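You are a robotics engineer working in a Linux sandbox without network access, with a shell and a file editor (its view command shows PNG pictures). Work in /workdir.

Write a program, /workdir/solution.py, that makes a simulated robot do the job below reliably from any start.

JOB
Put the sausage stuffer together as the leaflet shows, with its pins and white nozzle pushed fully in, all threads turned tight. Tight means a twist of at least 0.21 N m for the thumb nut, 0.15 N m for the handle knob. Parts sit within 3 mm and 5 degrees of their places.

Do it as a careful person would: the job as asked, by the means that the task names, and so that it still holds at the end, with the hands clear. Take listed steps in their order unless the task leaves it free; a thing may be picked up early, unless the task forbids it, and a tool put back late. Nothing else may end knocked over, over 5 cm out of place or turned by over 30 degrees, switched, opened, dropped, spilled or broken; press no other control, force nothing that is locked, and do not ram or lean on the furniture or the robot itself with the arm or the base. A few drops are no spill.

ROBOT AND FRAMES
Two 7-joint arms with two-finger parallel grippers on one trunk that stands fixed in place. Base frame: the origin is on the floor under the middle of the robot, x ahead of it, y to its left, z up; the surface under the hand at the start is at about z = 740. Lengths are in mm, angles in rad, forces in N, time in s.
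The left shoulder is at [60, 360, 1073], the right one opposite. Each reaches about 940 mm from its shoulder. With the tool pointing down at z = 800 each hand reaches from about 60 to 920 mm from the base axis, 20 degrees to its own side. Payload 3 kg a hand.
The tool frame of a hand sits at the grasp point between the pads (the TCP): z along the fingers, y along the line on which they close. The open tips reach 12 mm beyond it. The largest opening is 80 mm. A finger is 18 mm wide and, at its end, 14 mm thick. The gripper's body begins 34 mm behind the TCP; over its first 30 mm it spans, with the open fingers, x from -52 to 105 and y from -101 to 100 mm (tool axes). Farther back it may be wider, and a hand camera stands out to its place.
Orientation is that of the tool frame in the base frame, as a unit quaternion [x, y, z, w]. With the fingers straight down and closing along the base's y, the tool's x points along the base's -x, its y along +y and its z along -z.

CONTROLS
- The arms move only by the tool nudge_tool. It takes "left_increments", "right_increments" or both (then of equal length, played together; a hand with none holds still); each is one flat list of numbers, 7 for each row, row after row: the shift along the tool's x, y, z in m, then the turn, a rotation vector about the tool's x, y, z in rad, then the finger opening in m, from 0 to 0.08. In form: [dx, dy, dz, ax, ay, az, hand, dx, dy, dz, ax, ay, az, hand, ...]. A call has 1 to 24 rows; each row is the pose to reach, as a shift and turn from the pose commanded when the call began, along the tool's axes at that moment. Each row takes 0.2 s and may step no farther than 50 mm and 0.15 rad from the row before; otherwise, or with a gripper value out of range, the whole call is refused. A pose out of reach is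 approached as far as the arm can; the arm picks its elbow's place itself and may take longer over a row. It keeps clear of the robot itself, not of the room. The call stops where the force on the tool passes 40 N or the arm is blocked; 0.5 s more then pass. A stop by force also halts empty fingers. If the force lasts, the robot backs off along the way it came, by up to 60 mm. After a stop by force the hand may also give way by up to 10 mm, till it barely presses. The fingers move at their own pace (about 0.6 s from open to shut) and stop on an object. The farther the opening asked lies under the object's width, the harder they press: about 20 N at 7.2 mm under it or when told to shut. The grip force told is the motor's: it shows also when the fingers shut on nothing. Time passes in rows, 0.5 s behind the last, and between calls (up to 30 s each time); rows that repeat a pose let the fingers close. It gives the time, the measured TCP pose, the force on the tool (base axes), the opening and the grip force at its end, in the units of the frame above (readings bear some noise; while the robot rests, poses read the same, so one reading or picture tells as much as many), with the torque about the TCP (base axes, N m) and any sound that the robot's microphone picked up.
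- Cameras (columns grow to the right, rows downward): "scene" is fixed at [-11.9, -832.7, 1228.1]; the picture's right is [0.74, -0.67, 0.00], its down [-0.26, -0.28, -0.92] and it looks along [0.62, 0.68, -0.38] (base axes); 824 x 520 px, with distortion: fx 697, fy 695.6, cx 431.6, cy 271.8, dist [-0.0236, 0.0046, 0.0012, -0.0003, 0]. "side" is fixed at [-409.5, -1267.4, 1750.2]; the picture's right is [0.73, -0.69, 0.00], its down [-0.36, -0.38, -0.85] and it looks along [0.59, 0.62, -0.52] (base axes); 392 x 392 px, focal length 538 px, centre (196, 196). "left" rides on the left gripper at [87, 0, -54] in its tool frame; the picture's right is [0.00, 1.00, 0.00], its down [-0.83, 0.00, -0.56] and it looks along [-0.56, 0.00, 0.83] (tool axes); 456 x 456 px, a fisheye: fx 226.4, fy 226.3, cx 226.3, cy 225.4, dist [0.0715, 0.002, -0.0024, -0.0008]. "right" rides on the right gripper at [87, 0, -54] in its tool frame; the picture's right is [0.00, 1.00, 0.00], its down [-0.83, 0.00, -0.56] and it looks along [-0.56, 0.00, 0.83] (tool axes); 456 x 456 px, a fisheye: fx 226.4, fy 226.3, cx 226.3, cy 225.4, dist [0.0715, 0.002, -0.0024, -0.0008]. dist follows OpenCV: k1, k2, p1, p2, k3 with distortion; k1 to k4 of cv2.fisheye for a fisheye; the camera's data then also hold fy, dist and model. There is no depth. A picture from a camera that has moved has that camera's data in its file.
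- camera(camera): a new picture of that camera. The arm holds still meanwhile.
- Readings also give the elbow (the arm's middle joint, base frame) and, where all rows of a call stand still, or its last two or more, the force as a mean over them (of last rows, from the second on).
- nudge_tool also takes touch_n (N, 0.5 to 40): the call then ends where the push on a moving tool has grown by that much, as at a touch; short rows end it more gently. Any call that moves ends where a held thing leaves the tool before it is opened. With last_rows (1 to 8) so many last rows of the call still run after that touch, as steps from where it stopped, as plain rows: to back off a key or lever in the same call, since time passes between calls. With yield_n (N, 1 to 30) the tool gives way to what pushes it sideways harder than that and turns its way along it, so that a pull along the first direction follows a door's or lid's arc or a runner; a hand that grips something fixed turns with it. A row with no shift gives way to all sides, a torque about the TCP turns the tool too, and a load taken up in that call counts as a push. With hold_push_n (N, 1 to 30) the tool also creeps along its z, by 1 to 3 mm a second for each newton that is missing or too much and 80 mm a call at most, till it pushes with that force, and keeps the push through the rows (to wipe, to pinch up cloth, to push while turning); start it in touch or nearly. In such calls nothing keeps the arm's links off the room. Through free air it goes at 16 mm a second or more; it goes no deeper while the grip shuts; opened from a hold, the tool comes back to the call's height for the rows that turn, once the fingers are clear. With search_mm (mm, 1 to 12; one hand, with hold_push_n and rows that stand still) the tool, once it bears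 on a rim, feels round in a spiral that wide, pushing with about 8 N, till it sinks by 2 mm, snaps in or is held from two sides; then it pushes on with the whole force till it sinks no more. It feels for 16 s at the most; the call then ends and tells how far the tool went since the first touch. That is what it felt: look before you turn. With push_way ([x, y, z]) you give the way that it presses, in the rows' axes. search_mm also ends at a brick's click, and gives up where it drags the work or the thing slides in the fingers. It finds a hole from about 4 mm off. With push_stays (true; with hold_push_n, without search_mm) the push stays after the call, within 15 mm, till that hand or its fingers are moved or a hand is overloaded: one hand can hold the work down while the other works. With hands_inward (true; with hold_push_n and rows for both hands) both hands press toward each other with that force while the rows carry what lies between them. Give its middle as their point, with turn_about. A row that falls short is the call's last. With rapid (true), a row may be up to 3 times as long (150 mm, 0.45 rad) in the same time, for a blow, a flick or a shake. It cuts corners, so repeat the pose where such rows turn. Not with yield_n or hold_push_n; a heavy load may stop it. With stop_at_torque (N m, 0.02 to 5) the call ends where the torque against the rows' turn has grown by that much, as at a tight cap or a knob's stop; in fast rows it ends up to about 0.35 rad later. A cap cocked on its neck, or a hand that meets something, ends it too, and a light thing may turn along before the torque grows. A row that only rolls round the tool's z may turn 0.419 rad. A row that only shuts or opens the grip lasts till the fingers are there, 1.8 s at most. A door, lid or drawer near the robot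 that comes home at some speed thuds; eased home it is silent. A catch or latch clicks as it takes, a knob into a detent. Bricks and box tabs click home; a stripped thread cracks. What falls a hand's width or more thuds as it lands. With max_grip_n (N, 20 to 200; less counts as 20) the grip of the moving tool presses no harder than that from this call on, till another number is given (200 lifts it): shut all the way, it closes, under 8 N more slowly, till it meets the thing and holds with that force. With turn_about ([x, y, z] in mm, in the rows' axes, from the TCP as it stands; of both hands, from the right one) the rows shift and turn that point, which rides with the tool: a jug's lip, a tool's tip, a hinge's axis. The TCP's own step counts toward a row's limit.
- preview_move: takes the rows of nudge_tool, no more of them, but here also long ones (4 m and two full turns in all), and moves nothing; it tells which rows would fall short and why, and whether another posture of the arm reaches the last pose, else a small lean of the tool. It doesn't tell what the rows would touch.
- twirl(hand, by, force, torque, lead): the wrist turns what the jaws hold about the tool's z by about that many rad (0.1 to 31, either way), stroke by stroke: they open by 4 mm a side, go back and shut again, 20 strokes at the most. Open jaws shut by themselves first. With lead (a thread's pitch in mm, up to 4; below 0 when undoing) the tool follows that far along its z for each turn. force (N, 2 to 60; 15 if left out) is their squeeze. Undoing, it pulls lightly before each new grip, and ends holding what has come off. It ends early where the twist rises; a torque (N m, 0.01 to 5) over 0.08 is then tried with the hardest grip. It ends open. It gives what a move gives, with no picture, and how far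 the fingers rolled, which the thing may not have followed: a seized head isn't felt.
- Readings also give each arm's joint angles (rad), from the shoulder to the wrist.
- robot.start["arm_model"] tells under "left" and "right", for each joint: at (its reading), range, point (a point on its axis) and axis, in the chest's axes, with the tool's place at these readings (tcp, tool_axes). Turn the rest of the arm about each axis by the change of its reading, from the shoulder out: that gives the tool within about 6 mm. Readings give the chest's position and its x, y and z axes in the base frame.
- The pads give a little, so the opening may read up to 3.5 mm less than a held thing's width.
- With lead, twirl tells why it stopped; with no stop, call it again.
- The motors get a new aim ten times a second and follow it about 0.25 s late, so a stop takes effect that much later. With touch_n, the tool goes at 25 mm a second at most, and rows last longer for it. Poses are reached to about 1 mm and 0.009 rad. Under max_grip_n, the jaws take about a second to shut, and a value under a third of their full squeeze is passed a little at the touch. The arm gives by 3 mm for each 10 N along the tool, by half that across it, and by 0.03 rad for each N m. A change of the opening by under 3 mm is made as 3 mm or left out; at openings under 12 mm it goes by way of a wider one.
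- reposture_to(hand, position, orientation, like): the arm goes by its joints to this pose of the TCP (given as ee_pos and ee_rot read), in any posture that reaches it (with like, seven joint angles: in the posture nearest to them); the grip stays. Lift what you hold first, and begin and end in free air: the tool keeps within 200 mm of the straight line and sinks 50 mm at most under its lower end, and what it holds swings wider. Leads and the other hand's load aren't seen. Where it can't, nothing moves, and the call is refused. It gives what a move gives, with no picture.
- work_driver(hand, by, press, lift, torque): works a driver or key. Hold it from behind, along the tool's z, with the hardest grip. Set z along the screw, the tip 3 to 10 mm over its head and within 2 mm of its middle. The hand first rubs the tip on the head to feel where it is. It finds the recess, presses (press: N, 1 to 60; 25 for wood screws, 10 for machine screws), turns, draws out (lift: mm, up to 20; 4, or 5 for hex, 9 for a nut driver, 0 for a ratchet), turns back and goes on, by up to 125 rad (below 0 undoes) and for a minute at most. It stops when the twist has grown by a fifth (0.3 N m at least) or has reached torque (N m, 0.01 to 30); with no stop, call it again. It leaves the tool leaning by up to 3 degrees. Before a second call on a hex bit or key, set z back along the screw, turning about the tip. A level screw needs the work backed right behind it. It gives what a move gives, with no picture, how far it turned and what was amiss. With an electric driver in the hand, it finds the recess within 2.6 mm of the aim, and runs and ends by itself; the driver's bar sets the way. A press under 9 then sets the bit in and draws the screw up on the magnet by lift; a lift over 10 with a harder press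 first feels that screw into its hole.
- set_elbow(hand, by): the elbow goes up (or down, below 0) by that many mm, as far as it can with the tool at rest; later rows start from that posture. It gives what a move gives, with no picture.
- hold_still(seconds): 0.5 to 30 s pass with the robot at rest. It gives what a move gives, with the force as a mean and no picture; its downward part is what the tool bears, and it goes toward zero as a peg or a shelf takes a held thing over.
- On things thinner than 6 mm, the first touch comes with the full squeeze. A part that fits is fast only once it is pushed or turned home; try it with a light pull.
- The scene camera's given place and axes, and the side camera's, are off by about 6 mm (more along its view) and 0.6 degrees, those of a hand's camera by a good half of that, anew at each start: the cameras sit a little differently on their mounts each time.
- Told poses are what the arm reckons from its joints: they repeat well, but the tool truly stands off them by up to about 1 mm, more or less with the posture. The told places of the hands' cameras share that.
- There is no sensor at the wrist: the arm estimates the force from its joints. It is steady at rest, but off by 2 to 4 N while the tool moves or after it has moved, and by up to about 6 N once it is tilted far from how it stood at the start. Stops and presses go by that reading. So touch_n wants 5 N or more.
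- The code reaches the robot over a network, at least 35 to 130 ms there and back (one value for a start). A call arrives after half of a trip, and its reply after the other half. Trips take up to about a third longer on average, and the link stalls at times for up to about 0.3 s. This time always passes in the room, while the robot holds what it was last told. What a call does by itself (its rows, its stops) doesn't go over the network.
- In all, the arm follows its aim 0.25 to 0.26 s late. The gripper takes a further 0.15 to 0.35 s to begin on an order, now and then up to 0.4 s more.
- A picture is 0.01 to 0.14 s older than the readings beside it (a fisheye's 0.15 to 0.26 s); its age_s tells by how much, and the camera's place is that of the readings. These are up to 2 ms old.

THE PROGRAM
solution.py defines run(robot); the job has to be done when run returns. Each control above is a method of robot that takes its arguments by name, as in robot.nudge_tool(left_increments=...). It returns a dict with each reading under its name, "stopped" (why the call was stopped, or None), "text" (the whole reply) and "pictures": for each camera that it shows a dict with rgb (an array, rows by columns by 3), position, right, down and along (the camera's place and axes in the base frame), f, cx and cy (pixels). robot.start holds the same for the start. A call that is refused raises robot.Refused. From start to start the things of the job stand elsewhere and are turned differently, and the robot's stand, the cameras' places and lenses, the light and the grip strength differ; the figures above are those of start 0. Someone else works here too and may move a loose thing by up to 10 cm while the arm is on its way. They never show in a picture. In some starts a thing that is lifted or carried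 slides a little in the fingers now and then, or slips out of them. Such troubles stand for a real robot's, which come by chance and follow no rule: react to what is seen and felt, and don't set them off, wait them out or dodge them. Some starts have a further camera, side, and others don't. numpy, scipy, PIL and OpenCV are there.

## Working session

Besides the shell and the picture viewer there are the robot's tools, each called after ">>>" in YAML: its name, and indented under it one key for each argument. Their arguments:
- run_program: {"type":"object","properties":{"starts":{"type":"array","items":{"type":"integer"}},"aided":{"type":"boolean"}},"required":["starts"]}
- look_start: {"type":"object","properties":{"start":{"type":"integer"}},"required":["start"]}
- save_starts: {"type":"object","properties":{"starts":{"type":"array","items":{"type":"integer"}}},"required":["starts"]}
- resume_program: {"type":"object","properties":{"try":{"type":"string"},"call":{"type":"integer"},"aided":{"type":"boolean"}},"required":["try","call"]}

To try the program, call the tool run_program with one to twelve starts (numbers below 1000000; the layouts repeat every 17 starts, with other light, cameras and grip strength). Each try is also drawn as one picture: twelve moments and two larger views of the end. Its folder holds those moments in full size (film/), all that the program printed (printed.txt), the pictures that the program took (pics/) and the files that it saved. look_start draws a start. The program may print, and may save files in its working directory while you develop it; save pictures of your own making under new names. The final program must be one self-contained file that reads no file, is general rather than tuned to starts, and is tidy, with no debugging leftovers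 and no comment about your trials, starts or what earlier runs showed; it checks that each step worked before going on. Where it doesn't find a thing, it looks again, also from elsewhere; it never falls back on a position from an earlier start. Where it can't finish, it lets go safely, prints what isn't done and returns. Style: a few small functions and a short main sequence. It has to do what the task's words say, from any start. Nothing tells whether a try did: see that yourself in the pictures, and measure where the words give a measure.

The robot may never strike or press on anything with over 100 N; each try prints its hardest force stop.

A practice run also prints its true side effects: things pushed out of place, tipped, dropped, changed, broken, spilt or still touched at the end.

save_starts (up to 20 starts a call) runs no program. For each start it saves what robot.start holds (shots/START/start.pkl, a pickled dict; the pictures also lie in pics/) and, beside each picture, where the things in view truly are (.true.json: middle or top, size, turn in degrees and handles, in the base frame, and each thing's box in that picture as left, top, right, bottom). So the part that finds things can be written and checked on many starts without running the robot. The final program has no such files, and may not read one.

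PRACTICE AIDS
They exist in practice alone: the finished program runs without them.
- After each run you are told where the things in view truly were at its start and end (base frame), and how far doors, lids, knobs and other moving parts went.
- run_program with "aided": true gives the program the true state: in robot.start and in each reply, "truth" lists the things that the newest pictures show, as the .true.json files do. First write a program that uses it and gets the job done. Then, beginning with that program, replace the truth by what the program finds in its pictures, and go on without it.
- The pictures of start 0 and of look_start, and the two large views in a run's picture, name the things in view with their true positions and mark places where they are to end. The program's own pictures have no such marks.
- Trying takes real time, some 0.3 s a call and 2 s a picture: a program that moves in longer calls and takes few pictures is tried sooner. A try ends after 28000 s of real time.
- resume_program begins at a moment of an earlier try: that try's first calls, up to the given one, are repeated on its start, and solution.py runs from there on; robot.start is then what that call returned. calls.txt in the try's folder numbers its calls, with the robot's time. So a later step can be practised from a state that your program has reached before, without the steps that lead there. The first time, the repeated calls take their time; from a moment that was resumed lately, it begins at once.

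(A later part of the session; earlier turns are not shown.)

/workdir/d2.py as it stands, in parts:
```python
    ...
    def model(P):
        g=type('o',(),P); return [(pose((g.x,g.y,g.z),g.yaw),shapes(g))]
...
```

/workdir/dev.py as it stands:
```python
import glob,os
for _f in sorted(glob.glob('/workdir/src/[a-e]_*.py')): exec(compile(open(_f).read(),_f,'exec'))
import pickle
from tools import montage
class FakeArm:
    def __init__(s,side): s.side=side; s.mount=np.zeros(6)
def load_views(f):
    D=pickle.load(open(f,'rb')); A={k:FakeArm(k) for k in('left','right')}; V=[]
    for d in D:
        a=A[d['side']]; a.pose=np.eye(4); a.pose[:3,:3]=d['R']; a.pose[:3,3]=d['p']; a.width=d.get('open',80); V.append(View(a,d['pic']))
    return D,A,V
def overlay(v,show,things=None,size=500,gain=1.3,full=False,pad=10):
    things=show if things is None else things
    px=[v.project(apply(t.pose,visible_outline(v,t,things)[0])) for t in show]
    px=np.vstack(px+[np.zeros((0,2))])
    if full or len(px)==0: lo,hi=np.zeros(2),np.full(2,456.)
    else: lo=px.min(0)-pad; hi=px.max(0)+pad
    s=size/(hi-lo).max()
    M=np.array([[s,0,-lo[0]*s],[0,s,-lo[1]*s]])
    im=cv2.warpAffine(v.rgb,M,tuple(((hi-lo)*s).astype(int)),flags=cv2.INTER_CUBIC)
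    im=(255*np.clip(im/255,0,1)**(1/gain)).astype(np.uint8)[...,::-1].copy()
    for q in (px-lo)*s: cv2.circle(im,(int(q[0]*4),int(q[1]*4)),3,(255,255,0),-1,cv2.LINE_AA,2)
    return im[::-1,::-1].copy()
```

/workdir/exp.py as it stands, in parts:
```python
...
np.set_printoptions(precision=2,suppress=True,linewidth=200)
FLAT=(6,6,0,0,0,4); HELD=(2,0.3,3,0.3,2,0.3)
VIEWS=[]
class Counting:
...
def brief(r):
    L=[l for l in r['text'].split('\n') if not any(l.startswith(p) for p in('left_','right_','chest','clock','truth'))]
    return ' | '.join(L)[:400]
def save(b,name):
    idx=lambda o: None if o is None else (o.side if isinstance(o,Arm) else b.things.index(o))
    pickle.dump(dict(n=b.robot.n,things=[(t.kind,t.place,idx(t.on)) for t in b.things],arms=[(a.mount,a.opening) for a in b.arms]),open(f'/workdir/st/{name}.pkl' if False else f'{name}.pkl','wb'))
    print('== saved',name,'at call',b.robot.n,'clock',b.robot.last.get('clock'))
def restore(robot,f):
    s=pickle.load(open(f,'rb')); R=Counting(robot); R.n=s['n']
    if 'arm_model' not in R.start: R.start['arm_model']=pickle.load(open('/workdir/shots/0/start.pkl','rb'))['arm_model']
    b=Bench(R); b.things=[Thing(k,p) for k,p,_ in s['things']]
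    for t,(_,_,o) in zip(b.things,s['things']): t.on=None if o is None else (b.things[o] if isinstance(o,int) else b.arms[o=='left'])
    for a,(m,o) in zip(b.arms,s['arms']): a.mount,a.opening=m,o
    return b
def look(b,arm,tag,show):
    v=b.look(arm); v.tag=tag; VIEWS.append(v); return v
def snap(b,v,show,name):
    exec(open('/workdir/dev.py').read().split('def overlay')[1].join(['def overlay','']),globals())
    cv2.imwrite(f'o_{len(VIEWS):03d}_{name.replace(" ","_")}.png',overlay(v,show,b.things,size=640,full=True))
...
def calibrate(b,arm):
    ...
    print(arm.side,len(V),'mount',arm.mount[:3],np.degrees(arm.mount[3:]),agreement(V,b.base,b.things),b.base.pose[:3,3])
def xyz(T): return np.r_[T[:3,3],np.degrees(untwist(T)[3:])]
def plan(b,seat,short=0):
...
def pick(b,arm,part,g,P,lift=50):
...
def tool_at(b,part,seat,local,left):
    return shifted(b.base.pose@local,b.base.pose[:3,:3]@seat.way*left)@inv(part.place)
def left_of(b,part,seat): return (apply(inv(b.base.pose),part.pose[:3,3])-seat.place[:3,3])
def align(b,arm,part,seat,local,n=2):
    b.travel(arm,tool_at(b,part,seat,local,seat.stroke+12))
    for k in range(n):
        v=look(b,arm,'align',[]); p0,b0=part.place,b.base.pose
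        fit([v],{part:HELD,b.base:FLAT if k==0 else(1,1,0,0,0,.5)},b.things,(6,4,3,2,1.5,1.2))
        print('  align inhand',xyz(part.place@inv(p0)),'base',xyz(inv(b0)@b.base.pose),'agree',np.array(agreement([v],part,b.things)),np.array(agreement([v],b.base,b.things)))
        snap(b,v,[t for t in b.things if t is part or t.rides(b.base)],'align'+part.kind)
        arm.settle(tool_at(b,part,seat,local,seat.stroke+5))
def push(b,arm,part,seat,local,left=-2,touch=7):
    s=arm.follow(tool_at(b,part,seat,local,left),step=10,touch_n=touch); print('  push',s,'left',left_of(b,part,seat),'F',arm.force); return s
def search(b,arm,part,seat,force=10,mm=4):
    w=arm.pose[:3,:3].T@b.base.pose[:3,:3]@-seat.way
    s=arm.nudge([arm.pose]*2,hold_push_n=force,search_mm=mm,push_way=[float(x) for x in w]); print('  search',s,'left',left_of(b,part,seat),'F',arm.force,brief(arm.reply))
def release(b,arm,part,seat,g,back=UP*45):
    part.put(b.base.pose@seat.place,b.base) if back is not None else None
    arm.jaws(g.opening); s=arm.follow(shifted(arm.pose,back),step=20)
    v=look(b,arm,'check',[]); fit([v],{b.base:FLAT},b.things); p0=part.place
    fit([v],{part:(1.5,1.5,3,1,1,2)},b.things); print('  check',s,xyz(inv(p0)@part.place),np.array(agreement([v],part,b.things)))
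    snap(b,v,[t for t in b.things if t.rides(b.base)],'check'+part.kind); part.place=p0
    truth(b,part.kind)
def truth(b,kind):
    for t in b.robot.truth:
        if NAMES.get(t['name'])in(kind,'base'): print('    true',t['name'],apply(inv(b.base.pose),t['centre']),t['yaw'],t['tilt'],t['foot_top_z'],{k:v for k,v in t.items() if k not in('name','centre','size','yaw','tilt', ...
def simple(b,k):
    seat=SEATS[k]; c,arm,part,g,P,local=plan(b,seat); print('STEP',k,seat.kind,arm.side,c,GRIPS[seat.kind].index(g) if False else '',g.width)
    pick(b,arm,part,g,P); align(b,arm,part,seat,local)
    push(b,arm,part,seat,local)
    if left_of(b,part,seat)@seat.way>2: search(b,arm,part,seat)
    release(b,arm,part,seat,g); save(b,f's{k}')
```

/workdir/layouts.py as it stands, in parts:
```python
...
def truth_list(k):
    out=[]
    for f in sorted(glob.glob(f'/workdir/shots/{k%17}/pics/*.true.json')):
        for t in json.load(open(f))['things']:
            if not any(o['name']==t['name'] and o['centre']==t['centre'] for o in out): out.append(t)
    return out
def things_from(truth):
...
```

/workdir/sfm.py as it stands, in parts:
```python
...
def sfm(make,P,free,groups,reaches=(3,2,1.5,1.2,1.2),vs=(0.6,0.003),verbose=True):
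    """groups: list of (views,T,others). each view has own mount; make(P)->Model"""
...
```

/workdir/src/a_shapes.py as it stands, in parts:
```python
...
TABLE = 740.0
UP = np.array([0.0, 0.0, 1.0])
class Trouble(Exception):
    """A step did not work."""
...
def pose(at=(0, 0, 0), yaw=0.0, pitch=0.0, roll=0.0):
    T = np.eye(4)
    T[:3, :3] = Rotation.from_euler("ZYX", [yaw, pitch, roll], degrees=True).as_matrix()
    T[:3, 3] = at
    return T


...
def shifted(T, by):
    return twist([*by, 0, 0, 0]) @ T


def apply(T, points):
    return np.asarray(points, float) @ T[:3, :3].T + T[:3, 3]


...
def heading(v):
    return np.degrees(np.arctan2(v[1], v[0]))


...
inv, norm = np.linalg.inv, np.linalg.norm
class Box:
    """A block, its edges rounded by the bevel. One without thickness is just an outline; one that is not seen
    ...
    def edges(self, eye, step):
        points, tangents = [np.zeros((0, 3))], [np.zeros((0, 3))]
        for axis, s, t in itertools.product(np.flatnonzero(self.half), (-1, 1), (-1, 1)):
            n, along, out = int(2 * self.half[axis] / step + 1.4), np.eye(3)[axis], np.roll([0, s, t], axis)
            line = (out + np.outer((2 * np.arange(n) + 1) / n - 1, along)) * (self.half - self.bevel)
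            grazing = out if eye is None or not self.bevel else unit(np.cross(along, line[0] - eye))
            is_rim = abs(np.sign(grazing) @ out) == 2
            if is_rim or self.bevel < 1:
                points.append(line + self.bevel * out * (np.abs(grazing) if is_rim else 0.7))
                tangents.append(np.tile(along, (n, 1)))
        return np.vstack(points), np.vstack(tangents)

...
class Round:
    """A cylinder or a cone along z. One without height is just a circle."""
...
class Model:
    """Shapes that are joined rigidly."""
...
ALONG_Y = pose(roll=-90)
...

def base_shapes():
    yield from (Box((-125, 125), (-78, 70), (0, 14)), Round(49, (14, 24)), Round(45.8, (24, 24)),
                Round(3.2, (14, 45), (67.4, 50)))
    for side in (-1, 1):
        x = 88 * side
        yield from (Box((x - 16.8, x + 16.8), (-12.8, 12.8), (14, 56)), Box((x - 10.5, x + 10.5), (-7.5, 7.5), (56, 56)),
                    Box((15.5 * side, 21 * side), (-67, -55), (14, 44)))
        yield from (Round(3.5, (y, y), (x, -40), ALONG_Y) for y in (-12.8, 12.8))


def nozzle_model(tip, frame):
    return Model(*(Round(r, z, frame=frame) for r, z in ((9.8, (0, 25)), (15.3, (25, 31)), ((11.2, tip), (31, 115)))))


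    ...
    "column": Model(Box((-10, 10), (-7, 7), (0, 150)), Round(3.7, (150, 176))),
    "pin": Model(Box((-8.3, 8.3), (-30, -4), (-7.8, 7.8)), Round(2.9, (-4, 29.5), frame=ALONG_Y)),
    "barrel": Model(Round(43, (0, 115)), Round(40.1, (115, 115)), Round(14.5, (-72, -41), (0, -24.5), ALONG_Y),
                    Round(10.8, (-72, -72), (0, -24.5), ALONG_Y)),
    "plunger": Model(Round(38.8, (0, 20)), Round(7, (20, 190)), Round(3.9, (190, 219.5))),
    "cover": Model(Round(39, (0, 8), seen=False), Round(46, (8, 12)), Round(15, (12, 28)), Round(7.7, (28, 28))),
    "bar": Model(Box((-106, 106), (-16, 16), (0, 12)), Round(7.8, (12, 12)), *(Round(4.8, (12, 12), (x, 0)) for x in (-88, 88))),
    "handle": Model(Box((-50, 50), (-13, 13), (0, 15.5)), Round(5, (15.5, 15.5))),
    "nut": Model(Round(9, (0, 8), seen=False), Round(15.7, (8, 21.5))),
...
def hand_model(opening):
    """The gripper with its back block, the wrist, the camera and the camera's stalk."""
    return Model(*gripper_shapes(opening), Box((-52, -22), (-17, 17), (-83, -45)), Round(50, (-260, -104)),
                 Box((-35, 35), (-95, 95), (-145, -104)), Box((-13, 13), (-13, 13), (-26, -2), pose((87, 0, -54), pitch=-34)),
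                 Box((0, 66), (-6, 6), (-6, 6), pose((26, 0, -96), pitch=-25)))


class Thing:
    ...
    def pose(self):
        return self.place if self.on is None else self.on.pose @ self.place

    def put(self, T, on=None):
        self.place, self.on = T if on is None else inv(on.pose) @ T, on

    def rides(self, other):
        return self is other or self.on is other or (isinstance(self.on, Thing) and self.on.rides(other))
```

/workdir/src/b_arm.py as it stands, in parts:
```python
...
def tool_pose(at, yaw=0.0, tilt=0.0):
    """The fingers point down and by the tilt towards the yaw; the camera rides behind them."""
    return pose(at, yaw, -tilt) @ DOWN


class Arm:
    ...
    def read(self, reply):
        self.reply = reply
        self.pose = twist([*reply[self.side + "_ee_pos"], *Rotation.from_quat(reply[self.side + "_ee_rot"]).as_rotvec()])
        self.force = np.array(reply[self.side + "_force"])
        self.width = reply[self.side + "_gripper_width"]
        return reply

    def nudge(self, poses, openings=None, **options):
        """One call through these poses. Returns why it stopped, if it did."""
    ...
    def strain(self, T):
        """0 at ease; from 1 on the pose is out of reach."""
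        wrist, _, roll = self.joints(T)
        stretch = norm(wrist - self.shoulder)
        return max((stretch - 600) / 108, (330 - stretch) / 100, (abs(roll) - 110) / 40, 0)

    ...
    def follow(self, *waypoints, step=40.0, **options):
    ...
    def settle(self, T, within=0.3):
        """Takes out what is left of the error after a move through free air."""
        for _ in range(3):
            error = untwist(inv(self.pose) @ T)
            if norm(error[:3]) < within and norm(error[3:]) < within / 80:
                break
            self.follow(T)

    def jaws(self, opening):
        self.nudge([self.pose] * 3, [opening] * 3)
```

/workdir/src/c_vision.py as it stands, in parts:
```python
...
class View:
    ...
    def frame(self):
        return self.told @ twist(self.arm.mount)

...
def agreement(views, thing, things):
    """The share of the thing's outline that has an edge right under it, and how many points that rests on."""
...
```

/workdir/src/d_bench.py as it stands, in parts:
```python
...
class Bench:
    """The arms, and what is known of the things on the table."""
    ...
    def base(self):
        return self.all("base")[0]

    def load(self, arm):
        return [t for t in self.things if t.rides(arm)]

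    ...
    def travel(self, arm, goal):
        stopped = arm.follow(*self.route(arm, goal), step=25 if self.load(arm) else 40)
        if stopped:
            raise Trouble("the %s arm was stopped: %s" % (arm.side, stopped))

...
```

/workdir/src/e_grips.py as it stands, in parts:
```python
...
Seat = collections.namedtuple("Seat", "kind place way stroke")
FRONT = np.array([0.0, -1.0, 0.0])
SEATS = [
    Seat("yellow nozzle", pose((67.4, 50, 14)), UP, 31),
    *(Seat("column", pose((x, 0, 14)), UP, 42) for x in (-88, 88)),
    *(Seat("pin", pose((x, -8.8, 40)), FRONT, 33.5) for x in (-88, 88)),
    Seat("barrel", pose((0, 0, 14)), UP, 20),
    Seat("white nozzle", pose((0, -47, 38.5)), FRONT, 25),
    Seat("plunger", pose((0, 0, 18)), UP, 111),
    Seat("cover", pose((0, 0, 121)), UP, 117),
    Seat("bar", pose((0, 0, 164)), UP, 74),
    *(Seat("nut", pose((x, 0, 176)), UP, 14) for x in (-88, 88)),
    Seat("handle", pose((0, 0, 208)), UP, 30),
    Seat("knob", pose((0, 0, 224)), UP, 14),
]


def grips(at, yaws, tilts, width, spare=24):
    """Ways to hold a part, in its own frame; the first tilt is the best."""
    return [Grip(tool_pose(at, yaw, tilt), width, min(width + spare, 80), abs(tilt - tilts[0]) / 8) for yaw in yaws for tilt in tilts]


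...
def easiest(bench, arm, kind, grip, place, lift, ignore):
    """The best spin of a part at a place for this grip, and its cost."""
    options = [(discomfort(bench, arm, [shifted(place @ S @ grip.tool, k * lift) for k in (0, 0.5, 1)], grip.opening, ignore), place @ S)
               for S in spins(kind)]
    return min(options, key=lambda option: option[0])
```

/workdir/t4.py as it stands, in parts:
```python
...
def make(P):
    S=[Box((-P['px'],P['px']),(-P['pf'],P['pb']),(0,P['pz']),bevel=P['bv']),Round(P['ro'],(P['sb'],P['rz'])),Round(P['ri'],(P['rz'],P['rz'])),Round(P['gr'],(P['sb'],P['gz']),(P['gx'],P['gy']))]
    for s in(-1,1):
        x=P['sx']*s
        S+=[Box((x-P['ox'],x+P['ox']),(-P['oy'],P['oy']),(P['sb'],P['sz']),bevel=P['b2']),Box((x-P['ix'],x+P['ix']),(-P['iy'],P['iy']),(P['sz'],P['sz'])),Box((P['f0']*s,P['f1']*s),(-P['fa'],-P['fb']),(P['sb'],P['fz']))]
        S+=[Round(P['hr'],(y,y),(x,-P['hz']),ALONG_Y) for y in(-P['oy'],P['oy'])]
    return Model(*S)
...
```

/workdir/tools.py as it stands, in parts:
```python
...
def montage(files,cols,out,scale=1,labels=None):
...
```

```bash
cd /workdir && python - <<'E'
s=open('/workdir/src/a_shapes.py').read()
a=s.index('def base_shapes'); b=s.index('def nozzle_model')
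s=s[:a]+'''def base_shapes():
    yield from (Box((-125, 125), (-78, 70), (0, 16), bevel=3), Round(48.9, (16, 24.2)), Round(45.85, (24.2, 24.2)),
                Round(3.2, (16, 45), (67.4, 50)))
    for side in (-1, 1):
        x = 88 * side
        yield from (Box((x - 16.8, x + 16.8), (-12.8, 12.8), (16, 56)), Box((x - 10.55, x + 10.55), (-7.55, 7.55), (56, 56)),
                    Box((15.4 * side, 21.2 * side), (-67, -55), (16, 44)))
        yield from (Round(3.5, (y, y), (x, -40.5), ALONG_Y) for y in (-12.8, 12.8))


'''+s[b:]
open('/workdir/src/a_shapes.py','w').write(s)
E
cat > t5.py <<'E'
exec(open('/workdir/sfm.py').read()); exec(open('/workdir/layouts.py').read())
D,A,V=load_views('D4.pkl'); T=things_from(truth_list(4)); base=[t for t in T if t.kind=='base'][0]
VV=V[0:7]+V[23:30]; fit(VV,{base:(3,3,0,0,0,2)},T,(10,7,4,3,2,1.5,1.2),list(A.values())); print([np.r_[a.mount[:3],np.degrees(a.mount[3:])] for a in A.values()],base.pose[:3,3])
def go(kind,idx,make,P,fixed=(),which=None):
    c=[t for t in T if t.kind==kind]
    th=min(c,key=lambda t:norm(t.pose[:3,3]-V[idx[0]].frame[:3,3]-150*V[idx[0]].frame[:3,2])) if which is None else c[which]
    VV=[V[i] for i in idx]; th.model=make(P)
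    fit(VV,{th:(6,6,0,0,0,4)},T,(10,7,4,3,2,1.5,1.2)); print(kind,th.pose[:3,3],agreement(VV,th,T))
    P=sfm(make,P,[k for k in P if k not in fixed],[(VV,th.pose,[t for t in T if t is not th])],vs=(0.4,0.001),verbose=False)
    th.model=make(P); return [overlay(v,[th],T,size=380) for v in VV[:3]]
ims=[]
ims+=go('pin',[30,31,32,33],lambda P:Model(Box((-P['w'],P['w']),(P['y0'],P['y1']),(-8,P['h']),bevel=P['bv']),Round(P['r'],(P['y1'],P['y2']),(0,-P['z']),ALONG_Y)),dict(w=9,y0=-30,y1=-4,h=8,bv=2,r=3,y2=30,z=0.01),('y0',))
ims+=go('bar',[37,38,39],lambda P:Model(Box((-P['l'],P['l']),(-P['w'],P['w']),(0,P['h']),bevel=P['bv']),Round(P['r'],(P['h'],P['h'])),*(Round(P['r2'],(P['h'],P['h']),(x,0)) for x in(-88,88))),dict(l=106,w=16,h=12,bv=0.7,r=7.8,r2=4.8))
ims+=go('handle',[34,35,36],lambda P:Model(Box((-P['l'],P['l']),(-P['w'],P['w']),(0,P['h']),bevel=P['bv']),Round(P['r'],(P['h'],P['h']))),dict(l=50,w=13,h=16,bv=2,r=5))
ims+=go('cover',[10,11,12],lambda P:Model(Round(39,(0,8),seen=False),Round(P['r'],(P['z0'],P['z1'])),Round(P['h'],(P['z1'],P['z2'])),Round(P['i'],(P['z2'],P['z2']))),dict(r=46,z0=8,z1=12,h=15,z2=28,i=7.7))
ims+=go('barrel',[16,17,18],lambda P:Model(Round(P['r'],(0,P['h'])),Round(P['i'],(P['h'],P['h'])),Round(P['o'],(-P['l'],-41),(0,-P['z']),ALONG_Y),Round(P['oi'],(-P['l'],-P['l']),(0,-P['z']),ALONG_Y)),dict(r=43,h=115,i=40.1,o=14.5,l=72,z=24.5,oi=10.8))
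ims+=go('plunger',[19,20,21,22],lambda P:Model(Round(P['r'],(0,P['h'])),Round(P['r2'],(P['h'],P['z'])),Round(P['r3'],(P['z'],P['t']))),dict(r=38.8,h=20,r2=7,z=190,r3=3.9,t=219.5))
montage(ims,6,'v/a.png',0.85)
E
python t5.py
```

```text
[array([ 2.73,  0.03, -5.03, -0.06,  0.22, -0.08]), array([ 0.43,  1.3 , -0.97,  0.59,  0.02, -0.08])] [551.07 -17.64 740.  ]
pin [430.87 133.01 748.  ] (np.float64(0.5692977869725828), 545)
rms 0.183 inl 0.438 w=8.52(0.07) y1=-3.96(0.12) h=7.68(0.23) bv=0.54(0.22) r=2.86(0.04) y2=28.86(0.15) z=0.45(0.25)
bar [520.16 269.3  740.  ] (np.float64(0.5923209402195901), 993)
rms 0.187 inl 0.461 l=106.08(0.17) w=16.13(0.12) h=12.20(0.19) bv=0.75(0.39) r=8.23(0.10) r2=4.81(0.07)
handle [430.38 225.24 740.  ] (np.float64(0.7599540278459209), 499)
rms 0.142 inl 0.66 l=50.13(0.11) w=13.07(0.05) h=15.24(0.25) bv=0.66(0.23) r=5.04(0.07)
cover [ 429.75 -296.97  740.  ] (np.float64(0.667877800807778), 1244)
rms 0.134 inl 0.658 r=45.80(0.07) z0=8.01(0.26) z1=12.05(0.24) h=15.02(0.05) z2=28.90(0.22) i=7.74(0.04)
barrel [ 581.8  -239.66  740.  ] (np.float64(0.611833877026417), 1244)
rms 0.171 inl 0.529 r=42.91(0.05) h=115.05(0.19) i=40.09(0.05) o=14.71(0.17) l=72.42(0.19) z=23.52(0.56) oi=10.92(0.35)
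plunger [ 666.8  -420.03  740.  ] (np.float64(0.8145217104335837), 1332)
rms 0.153 inl 0.62 r=38.65(0.05) h=19.57(0.23) r2=6.98(0.03) z=189.71(0.18) r3=3.73(0.07) t=218.65(0.18)
```

View /workdir/v/a.png

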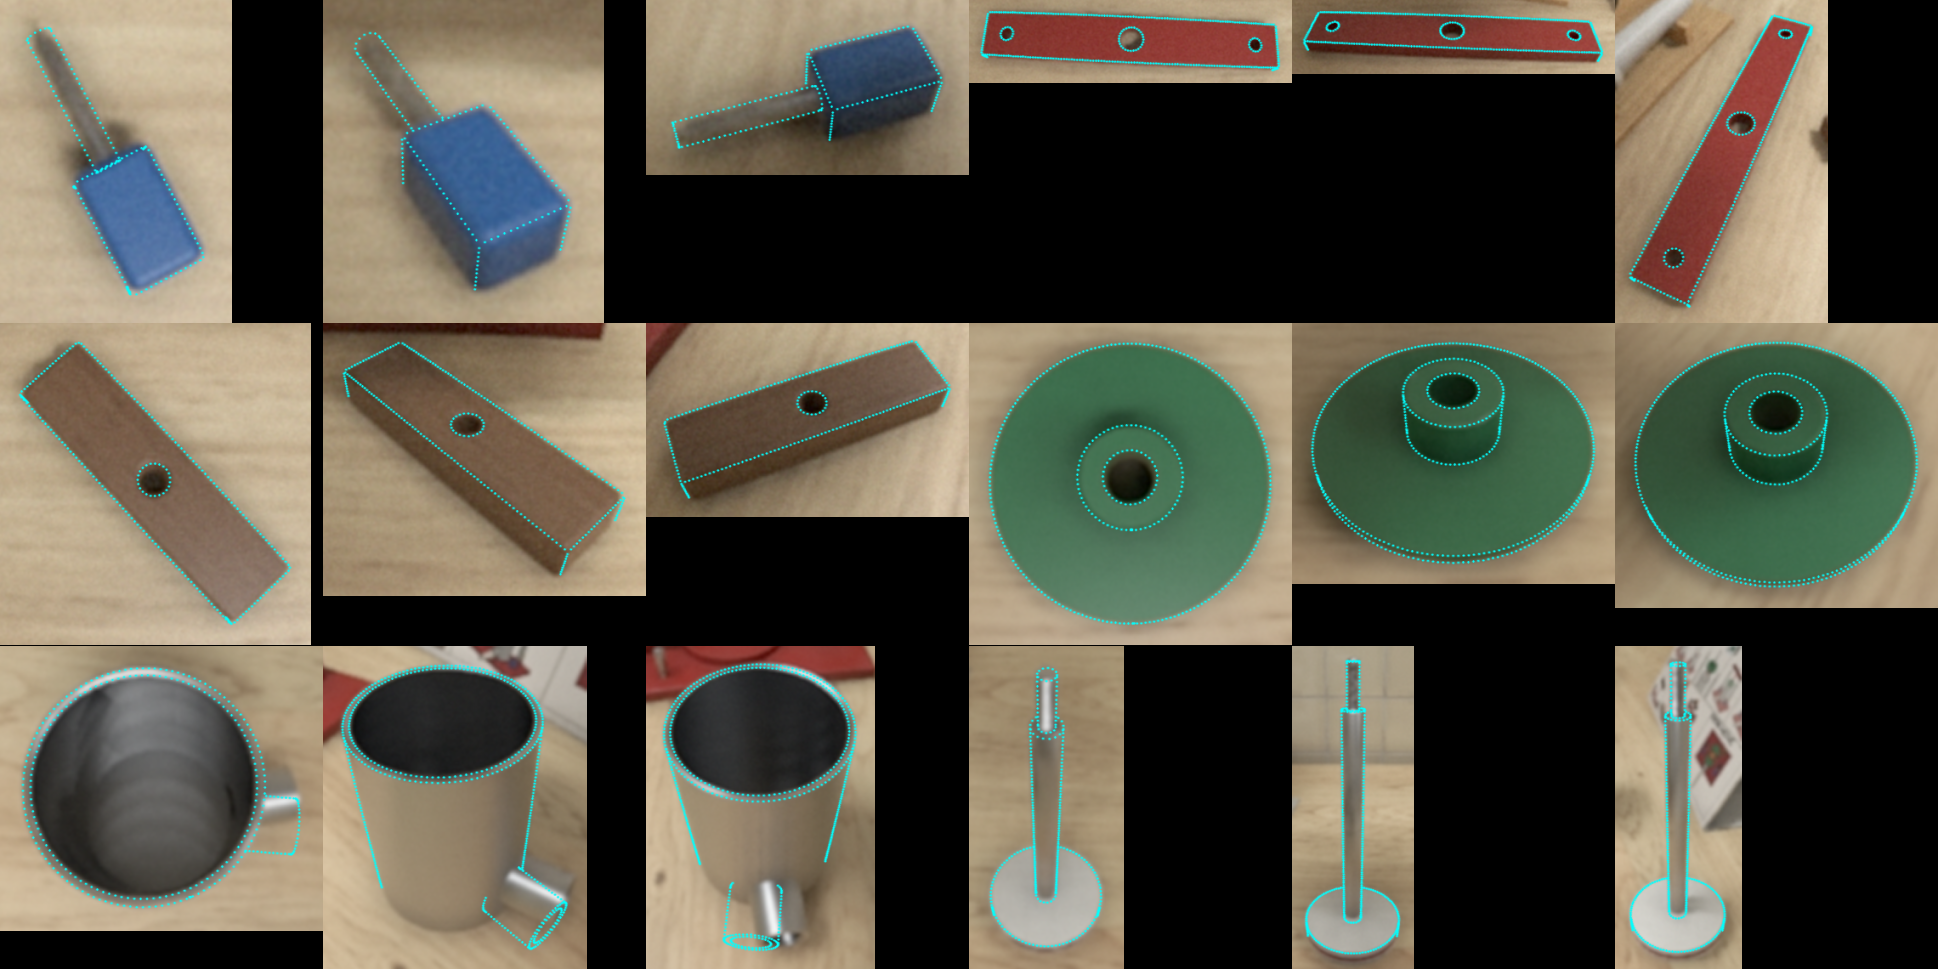

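```bash
cd /workdir && python - <<'E'
s=open('/workdir/src/a_shapes.py').read()
s=s.replace("self.bevel < 1:","self.bevel < 2.5:")
s=s.replace('Box((-8.3, 8.3), (-30, -4), (-7.8, 7.8)), Round(2.9, (-4, 29.5), frame=ALONG_Y)','Box((-9, 9), (-30, -4), (-8, 8), bevel=2), Round(2.9, (-4, 29.2), frame=ALONG_Y)')
s=s.replace('Round(7.8, (12, 12))','Round(8.1, (12, 12))').replace('Box((-50, 50), (-13, 13), (0, 15.5)), Round(5, (15.5, 15.5))','Box((-50, 50), (-13, 13), (0, 16), bevel=0.8), Round(5, (16, 16))')
s=s.replace('Round(3.9, (190, 219.5))','Round(3.8, (190, 219))')
open('/workdir/src/a_shapes.py','w').write(s)
s=open('/workdir/src/e_grips.py').read()
a=s.index('SEATS = ['); b=s.index('def grips')
s=s[:a]+'''SEATS = [
    Seat("yellow nozzle", pose((67.4, 50, 16)), UP, 29),
    *(Seat("column", pose((x, 0, 16)), UP, 40) for x in (-88, 88)),
    *(Seat("pin", pose((x, -8.8, 40.5)), FRONT, 33.5) for x in (-88, 88)),
    Seat("barrel", pose((0, 0, 16)), UP, 20),
    Seat("white nozzle", pose((0, -47, 40.5)), FRONT, 25),
    Seat("plunger", pose((0, 0, 20)), UP, 111),
    Seat("cover", pose((0, 0, 123)), UP, 117),
    Seat("bar", pose((0, 0, 166)), UP, 74),
    *(Seat("nut", pose((x, 0, 178)), UP, 14) for x in (-88, 88)),
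    Seat("handle", pose((0, 0, 210)), UP, 30),
    Seat("knob", pose((0, 0, 226)), UP, 14),
]


'''+s[b:]
open('/workdir/src/e_grips.py','w').write(s)
s=open('/workdir/exp.py').read()
s=s.replace("HELD=(2,0.3,3,0.3,2,0.3)","HELD=(2,0.7,2,0.3,2,0.3); SEEN=(4,4,0.7,0.08,0.08,2)")
s=s.replace("{part:HELD,b.base:FLAT if k==0 else(1,1,0,0,0,.5)}","{part:HELD,b.base:SEEN}").replace("p0,b0=part.place,b.base.pose","p0,b0=part.place,b.base.pose; level(b.base)")
s=s.replace("def xyz(T)","def level(t): t.place=pose((*t.place[:2,3],TABLE),heading(t.place[:,0]))\ndef xyz(T)")
s=s.replace("fit([v],{b.base:FLAT},b.things); p0","level(b.base); fit([v],{b.base:SEEN},b.things); p0")
s=s.replace('''    push(b,arm,part,seat,local)
    if left_of(b,part,seat)@seat.way>2: search(b,arm,part,seat)
''','''    insert(b,arm,part,seat,local)
''')
s+='''
def insert(b,arm,part,seat,local,goal=-2,ok=2.5):
    for k in range(6):
        push(b,arm,part,seat,local,goal)
        left=left_of(b,part,seat)@seat.way
        if left<max(goal,0)+ok: return
        v=look(b,arm,'touch',[]); p0=part.place; b0=b.base.pose; truth(b,part.kind)
        w=b.base.pose[:3,:3]@seat.way
        if abs(left-seat.stroke)<3: part.put(shifted(part.pose,w*(seat.stroke-left)),arm); left=seat.stroke
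        fit([v],{part:(1.5,0.7,0.1,0.3,1.5,0.3),b.base:(1,1,0.1,.05,.05,.5)},b.things,(3,2,1.5,1.2))
        print('  touch inhand',xyz(part.place@inv(p0)),'base',xyz(inv(b0)@b.base.pose),'left',left_of(b,part,seat))
        snap(b,v,[t for t in b.things if t is part or t.rides(b.base)],'touch'+part.kind)
        arm.follow(shifted(arm.pose,w*3)); arm.settle(tool_at(b,part,seat,local,left+3),0.2)
    raise Trouble('stuck')
def dump():
    pickle.dump([dict(side=v.arm.side,tool=v.tool,opening=v.opening,pic=v.lens,tag=v.tag) for v in VIEWS],open('views.pkl','wb'))
'''
open('/workdir/exp.py','w').write(s)
E
cat > solution.py <<'E'
exec(open('/workdir/exp.py').read())
def run(robot):
    b=Bench(Counting(robot)); b.things=things_from(truth_list(16)+[dict(name='leaflet',centre=[912,35,873],yaw=-90,foot_top_z=[740,1005])])
    try:
        for arm in b.arms[::-1]: calibrate(b,arm)
        save(b,'cal')
        for k in (0,1,2): simple(b,k)
    finally: dump()
E
```

```text
(no output)
```

>>> run_program:
  starts: [16]
  aided: true

```text
start 16: the program ran to its end; ended at 165 s after 123 calls; force stops 0; side effects: none; picture: runs/009_start16/film.png
truly, at the start (base frame, mm): stuffer base middle [641.0, -36.0, 768.0], turned -91.0 degrees; column middle [620.0, 245.0, 834.0], turned -95.0 degrees; lock pin middle [531.0, -205.0, 748.0], turned 172.0 degrees; column middle [616.0, 190.0, 834.0], turned -95.0 degrees; lock pin middle [659.0, -223.0, 748.0], turned -116.0 degrees; stuffer barrel middle [746.0, -371.0, 797.0], turned -173.0 degrees; wide nozzle middle [547.0, 203.0, 770.0], turned -76.0 degrees; plunger middle [464.0, -474.0, 850.0], turned -43.0 degrees; barrel cover middle [476.0, -19.0, 754.0], turned 178.0 degrees; cross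 bar middle [718.0, 263.0, 746.0], turned 94.0 degrees; plunger handle middle [445.0, 218.0, 748.0], turned 180.0 degrees; narrow nozzle middle [611.0, 138.0, 827.0], turned -95.0 degrees; thumb nut middle [592.0, -260.0, 751.0], turned -159.0 degrees; thumb nut middle [449.0, 145.0, 751.0], turned 111.0 degrees; handle knob middle [455.0, -146.0, 752.0], turned 165.0 degrees; parts holder middle [579.0, 198.0, 767.0], turned -95.0 degrees
truly, at the end (base frame, mm): stuffer base middle [641.0, -36.0, 768.0], turned -91.0 degrees; column middle [644.0, -124.0, 844.0], turned -91.0 degrees; lock pin middle [531.0, -205.0, 748.0], turned 172.0 degrees; column middle [646.0, 52.0, 844.0], turned -91.0 degrees; lock pin middle [659.0, -223.0, 748.0], turned -116.0 degrees; stuffer barrel middle [746.0, -371.0, 797.0], turned -173.0 degrees; wide nozzle middle [546.0, 203.0, 770.0], turned -76.0 degrees; plunger middle [464.0, -474.0, 850.0], turned -43.0 degrees; barrel cover middle [476.0, -19.0, 754.0], turned 178.0 degrees; cross bar middle [718.0, 263.0, 746.0], turned 94.0 degrees; plunger handle middle [445.0, 218.0, 748.0], turned 180.0 degrees; narrow nozzle middle [693.0, -103.0, 813.0], turned -180.0 degrees; thumb nut middle [592.0, -260.0, 751.0], turned -159.0 degrees; thumb nut middle [449.0, 145.0, 751.0], turned 111.0 degrees; handle knob middle [455.0, -146.0, 752.0], turned 165.0 degrees; leaflet middle [912.0, 35.0, 873.0], turned -90.0 degrees
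ush stopped in row 4 (right hand): the force on the tool changed by as much as was asked; the commanded pose now lies on the row's line, as far along as the tool got left [-0.05 -0.55  1.74] F [-0.4 -0.3  1.7]
  check None [-0.69  0.13  0.38  0.41 -0.28 -0.  ] [  0.53 479.  ]
    true stuffer base [-0.45 -5.89 27.55] -91.0 0 [740.0, 796.0] {}
    true narrow nozzle [66.04 46.76 72.54] -180.0 0 [756.0, 871.0] {}
== saved s0 at call 71 clock None
STEP 1 column left 4.0  14
 pick column left moved [ 2.25 -2.82 -0.07  0.04  0.03  0.49] agree (np.float64(0.6927061201073612), 296)
  down None [ 0.2  -0.56  0.33  0.12  0.05 -0.07]
  width 14.0 25.9 F [ 1.9  2.9 -1.4] [-0.01 -0.65  0.53 -0.18  0.54 -0.07]
  lifted None 14.0 F [ 1.2  0.6 -3.1] M [0.05, 0.26, 0.1]
  align inhand [-1.03 -1.33 -0.06 -0.15  0.13 -0.45] base [ 0.4  -2.19 -0.47 -0.    0.02  0.59] agree [  0.92 490.  ] [  0.69 721.  ]
  align inhand [ 0.05 -0.15 -0.23 -0.01  0.09 -0.23] base [ 0.01  0.03  0.29 -0.01 -0.   -0.03] agree [  0.92 490.  ] [  0.68 786.  ]
  push None left [ 0.14  0.27 -0.06] F [-1.7  0.4  2.1]
  check None [ 0.63 -0.13 -0.67 -0.1  -0.01  0.83] [  0.87 320.  ]
    true stuffer base [-1.11 -3.87 28.06] -91.0 0 [740.0, 796.0] {}
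    true column [-282.07  -25.55   93.99] -95.0 0 [746.0, 922.0] {}
    true column [-89.13   0.81 104.06] -91.0 0 [756.0, 932.0] {}
== saved s1 at call 97 clock None
STEP 2 column left 6.561411972002878  20
 pick column left moved [ 0.67  1.44 -0.26 -0.06 -0.21  0.54] agree (np.float64(0.6734727923487611), 284)
  down None [-0.23  0.24 -0.31  0.27 -0.25 -0.1 ]
  width 20.0 25.9 F [ 0.7  2.  -1. ] [-0.24  0.35  0.    0.17 -0.24  0.03]
  lifted None 20.0 F [-0.7  1.3 -0.4] M [0.06, 0.04, 0.1]
  align inhand [-0.39 -0.92 -0.04  0.18 -0.21 -0.11] base [ 1.13 -1.96 -0.44  0.11 -0.05  0.15] agree [  0.87 380.  ] [   0.78 1053.  ]
  align inhand [-0.24  0.09 -0.3   0.1   0.05 -0.08] base [-0.1   0.04  0.18 -0.02  0.    0.05] agree [  0.86 379.  ] [   0.75 1107.  ]
  push stopped in row 5 (left hand): the force on the tool changed by as much as was asked; the commanded pose now lies on the row's line, as far along as the tool got left [0.06 0.21 0.58] F [-2.  -0.3  0.7]
  check None [ 0.06  0.61  0.12 -0.23 -0.03 -0.02] [  0.8 268. ]
    true stuffer base [-2.04 -1.88 28.34] -91.0 0 [740.0, 796.0] {}
    true column [ 86.11   0.91 104.18] -91.0 0 [756.0, 932.0] {}
    true column [-89.89   3.29 104.5 ] -91.0 0 [756.0, 932.0] {}
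== saved s2 at call 123 clock None
```

```bash
cd /workdir && cat runs/009_start16/printed.txt | cut -c1-250 | sed 's/stopped in row . (.* hand): the force on the tool changed.*tool got/TOUCH/'
```

```text
left 6 mount [5.21 0.34 6.34] [-0.17  0.88 -0.46] (np.float64(0.7450673346960913), 7896) [644.4  -36.74 740.  ]
right 8 mount [4.36 2.39 1.7 ] [-0.2  -0.12  0.31] (np.float64(0.6918056025218938), 10546) [646.15 -36.08 740.  ]
== saved cal at call 46 clock None
STEP 0 yellow nozzle right 4.0  16
 pick yellow nozzle right moved [ 2.26 -1.42  0.59  0.13 -0.4   0.47] agree (np.float64(0.5692091340633674), 490)
  down None [-0.04  0.42 -0.11 -0.36 -0.17 -0.19]
  width 16.5 25.6 F [-1.  -1.3  1.8] [-0.04  0.42 -0.11 -0.36 -0.17 -0.19]
  lifted None 16.5 F [-0.7 -1.6 -0.4] M [0.12, -0.22, 0.06]
  align inhand [ 0.86  1.44 -1.84 -0.09 -0.1   0.07] base [ 0.43  0.79  0.41 -0.04 -0.01  0.04] agree [  0.68 402.  ] [   0.69 1053.  ]
  align inhand [ 0.29 -0.01 -0.03 -0.07 -0.06  0.06] base [ 0.13  0.09 -0.03 -0.01  0.   -0.02] agree [  0.68 403.  ] [   0.69 1019.  ]
  push TOUCH left [-0.05 -0.55  1.74] F [-0.4 -0.3  1.7]
  check None [-0.69  0.13  0.38  0.41 -0.28 -0.  ] [  0.53 479.  ]
    true stuffer base [-0.45 -5.89 27.55] -91.0 0 [740.0, 796.0] {}
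    true narrow nozzle [66.04 46.76 72.54] -180.0 0 [756.0, 871.0] {}
== saved s0 at call 71 clock None
STEP 1 column left 4.0  14
 pick column left moved [ 2.25 -2.82 -0.07  0.04  0.03  0.49] agree (np.float64(0.6927061201073612), 296)
  down None [ 0.2  -0.56  0.33  0.12  0.05 -0.07]
  width 14.0 25.9 F [ 1.9  2.9 -1.4] [-0.01 -0.65  0.53 -0.18  0.54 -0.07]
  lifted None 14.0 F [ 1.2  0.6 -3.1] M [0.05, 0.26, 0.1]
  align inhand [-1.03 -1.33 -0.06 -0.15  0.13 -0.45] base [ 0.4  -2.19 -0.47 -0.    0.02  0.59] agree [  0.92 490.  ] [  0.69 721.  ]
  align inhand [ 0.05 -0.15 -0.23 -0.01  0.09 -0.23] base [ 0.01  0.03  0.29 -0.01 -0.   -0.03] agree [  0.92 490.  ] [  0.68 786.  ]
  push None left [ 0.14  0.27 -0.06] F [-1.7  0.4  2.1]
  check None [ 0.63 -0.13 -0.67 -0.1  -0.01  0.83] [  0.87 320.  ]
    true stuffer base [-1.11 -3.87 28.06] -91.0 0 [740.0, 796.0] {}
    true column [-282.07  -25.55   93.99] -95.0 0 [746.0, 922.0] {}
    true column [-89.13   0.81 104.06] -91.0 0 [756.0, 932.0] {}
== saved s1 at call 97 clock None
STEP 2 column left 6.561411972002878  20
 pick column left moved [ 0.67  1.44 -0.26 -0.06 -0.21  0.54] agree (np.float64(0.6734727923487611), 284)
  down None [-0.23  0.24 -0.31  0.27 -0.25 -0.1 ]
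  width 20.0 25.9 F [ 0.7  2.  -1. ] [-0.24  0.35  0.    0.17 -0.24  0.03]
  lifted None 20.0 F [-0.7  1.3 -0.4] M [0.06, 0.04, 0.1]
  align inhand [-0.39 -0.92 -0.04  0.18 -0.21 -0.11] base [ 1.13 -1.96 -0.44  0.11 -0.05  0.15] agree [  0.87 380.  ] [   0.78 1053.  ]
  align inhand [-0.24  0.09 -0.3   0.1   0.05 -0.08] base [-0.1   0.04  0.18 -0.02  0.    0.05] agree [  0.86 379.  ] [   0.75 1107.  ]
  push TOUCH left [0.06 0.21 0.58] F [-2.  -0.3  0.7]
  check None [ 0.06  0.61  0.12 -0.23 -0.03 -0.02] [  0.8 268. ]
    true stuffer base [-2.04 -1.88 28.34] -91.0 0 [740.0, 796.0] {}
    true column [ 86.11   0.91 104.18] -91.0 0 [756.0, 932.0] {}
    true column [-89.89   3.29 104.5 ] -91.0 0 [756.0, 932.0] {}
== saved s2 at call 123 clock None
```

```bash
cd /workdir
cat >> exp.py <<'E'
def move_to(b,part,at,g,arm):
    c,P=easiest(b,arm,part.kind,g,part.pose,UP*50,[part]); c2,Q=easiest(b,arm,part.kind,g,at,UP*50,[part]); print('MOVE',part.kind,c,c2)
    pick(b,arm,part,g,P)
    b.travel(arm,shifted(Q,UP*15)@inv(part.place)); s=arm.follow(shifted(Q,-UP)@inv(part.place),touch_n=7); print('  set',s,part.pose[:3,3])
    arm.jaws(g.opening); part.put(Q); arm.follow(shifted(arm.pose,UP*50))
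def why(b,arm,T,opening):
    return arm.side,round(arm.strain(T),2),[(t.kind,round(t.model.gap(hand_model(opening),inv(t.pose)@T,20),1)) for t in b.things if t.model.gap(hand_model(opening),inv(t.pose)@T,20)<20]
E
cat > t3.py <<'E'
exec(open('/workdir/exp.py').read())
class FR: pass
r=FR(); r.start=pickle.load(open('shots/16/start.pkl','rb')); r.Refused=Exception
b=restore(r,'runs/009_start16/s2.pkl')
for part in b.all('pin'):
  for g in GRIPS['pin']+grips((0,-17,5),[90,-90],(0,),18):
    print([why(b,a,part.pose@g.tool,g.opening) for a in b.arms])
g=GRIPS['pin'][0]
for s in (10,15,20): print(why(b,b.arms[0],b.base.pose@pose((0,-s,0))@SEATS[3].place@g.tool,41))
for t in (30,35,40,45): print(why(b,b.arms[0],b.base.pose@tool_pose((88,-38.8-13,46),90,t),0))
E
python t3.py
```

```text
[('right', np.float64(1.48), [('base', np.float64(11.7)), ('pin', np.float64(11.5)), ('column', np.float64(-1.0))]), ('left', np.float64(0.18), [('base', np.float64(11.7)), ('pin', np.float64(11.5)), ('column', np.float64(-1.0))])]
[('right', np.float64(1.32), [('base', np.float64(18.8)), ('pin', np.float64(12.0))]), ('left', np.float64(0.43), [('base', np.float64(18.8)), ('pin', np.float64(12.0))])]
[('right', 0, [('base', np.float64(18.8)), ('pin', np.float64(12.0))]), ('left', np.float64(1.65), [('base', np.float64(18.8)), ('pin', np.float64(12.0))])]
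[('right', 0, [('base', np.float64(-9.8)), ('pin', np.float64(11.5)), ('nut', np.float64(2.1)), ('column', np.float64(-20.3)), ('yellow nozzle', np.float64(5.4))]), ('left', np.float64(0.93), [('base', np.float64(-9.8)), ('pin', np.float64(11.5)), ('nut', np.float64(2.1)), ('column', np.float64(-20.3)), ('yellow nozzle', np.float64(5.4))])]
[('right', 0, [('base', np.float64(-1.1)), ('pin', np.float64(12.0)), ('nut', np.float64(6.2)), ('column', np.float64(-5.8)), ('yellow nozzle', np.float64(4.4))]), ('left', np.float64(1.3), [('base', np.float64(-1.1)), ('pin', np.float64(12.0)), ('nut', np.float64(6.2)), ('column', np.float64(-5.8)), ('yellow nozzle', np.float64(4.4))])]
[('right', 0, [('base', np.float64(-1.1)), ('pin', np.float64(12.0)), ('nut', np.float64(6.2)), ('column', np.float64(-5.8)), ('yellow nozzle', np.float64(4.4))]), ('left', np.float64(1.3), [('base', np.float64(-1.1)), ('pin', np.float64(12.0)), ('nut', np.float64(6.2)), ('column', np.float64(-5.8)), ('yellow nozzle', np.float64(4.4))])]
('right', 0, [('base', np.float64(17.9)), ('column', np.float64(-6.7))])
('right', 0, [('base', np.float64(17.9)), ('column', np.float64(-1.7))])
('right', 0, [('base', np.float64(17.9)), ('column', np.float64(3.3))])
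('right', 0, [('base', np.float64(15.1)), ('knob', np.float64(19.5))])
('right', 0, [('base', np.float64(15.0)), ('knob', np.float64(10.7))])
('right', 0, [('base', np.float64(15.0)), ('knob', np.float64(1.7))])
('right', 0, [('base', np.float64(15.2)), ('knob', np.float64(-2.6))])
```

```bash
cd /workdir && cat >> exp.py <<'E'
def probe(b,arm,w,steps,d=1.5):
    T=arm.pose
    for i in range(steps):
        s=arm.nudge([shifted(T,w*d*(i+1))]*4); r=arm.reply
        print('   probe',round(d*(i+1),1),'went',round((arm.pose[:3,3]-T[:3,3])@w,2),'F',np.array(r.get(arm.side+'_mean force',arm.force)),s,[l for l in r['text'].split('\n') if 'sound' in l or 'click' in l or 'hear' in l])
        if s: break
def pin(b,k):
    seat=SEATS[k]; c,arm,part,g,P,local=plan(b,seat,21); print('STEP',k,seat.kind,arm.side,c)
    pick(b,arm,part,g,P); align(b,arm,part,seat,local)
    insert(b,arm,part,seat,local,goal=20)
    w=b.base.pose[:3,:3]@seat.way
    part.put(part.pose,b.base); arm.jaws(g.opening); arm.follow(shifted(arm.pose,w*35))
    v=look(b,arm,'half',[]); truth(b,'pin'); snap(b,v,[t for t in b.things if t.rides(b.base)],'half')
    arm.jaws(0)
    T=b.base.pose@tool_pose((seat.place[0,3],-38.8-20-20,47),90,30)
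    arm.follow(T); save(b,f'half{k}')
    s=arm.follow(shifted(T,-w*30),touch_n=6); print('  tip push',s,apply(inv(b.base.pose),arm.pose[:3,3]),arm.force,brief(arm.reply)); look(b,arm,'',[]); truth(b,'pin')
    probe(b,arm,-w,8); v=look(b,arm,'',[]); truth(b,'pin'); snap(b,v,[t for t in b.things if t.rides(b.base)],'pushed')
    arm.follow(shifted(arm.pose,w*25+UP*30)); part.put(seat.place@pose(),None); part.place,part.on=seat.place,b.base
    save(b,f's{k}')
E
cat > solution.py <<'E'
exec(open('/workdir/exp.py').read())
def run(robot):
    b=restore(robot,'/workdir/runs/009_start16/cal.pkl'); R,L=b.arms
    try:
        p=b.all('pin')
        move_to(b,p[0],pose((500,-300,748),-90),grips((0,-17,5.5),[-90],(0,),18)[0],R)
        move_to(b,p[1],pose((520,-215,748),-90),grips((0,-17,5.5),[90],(0,),18)[0],R)
        for k in (0,1,2): simple(b,k)
        pin(b,3)
    finally: dump()
E
cat > pr.sh <<'E'
#!/bin/bash
d=$(ls -d /workdir/runs/* | tail -1); cat $d/printed.txt | sed 's/stopped in row [0-9]* (\(left\|right\) hand): the force on the tool changed[^|]*tool got/TOUCH/; s/[a-z]* joints allow a turn[^]]*]//' | cut -c1-${1:-260}
E
chmod +x pr.sh
```

```text
(no output)
```

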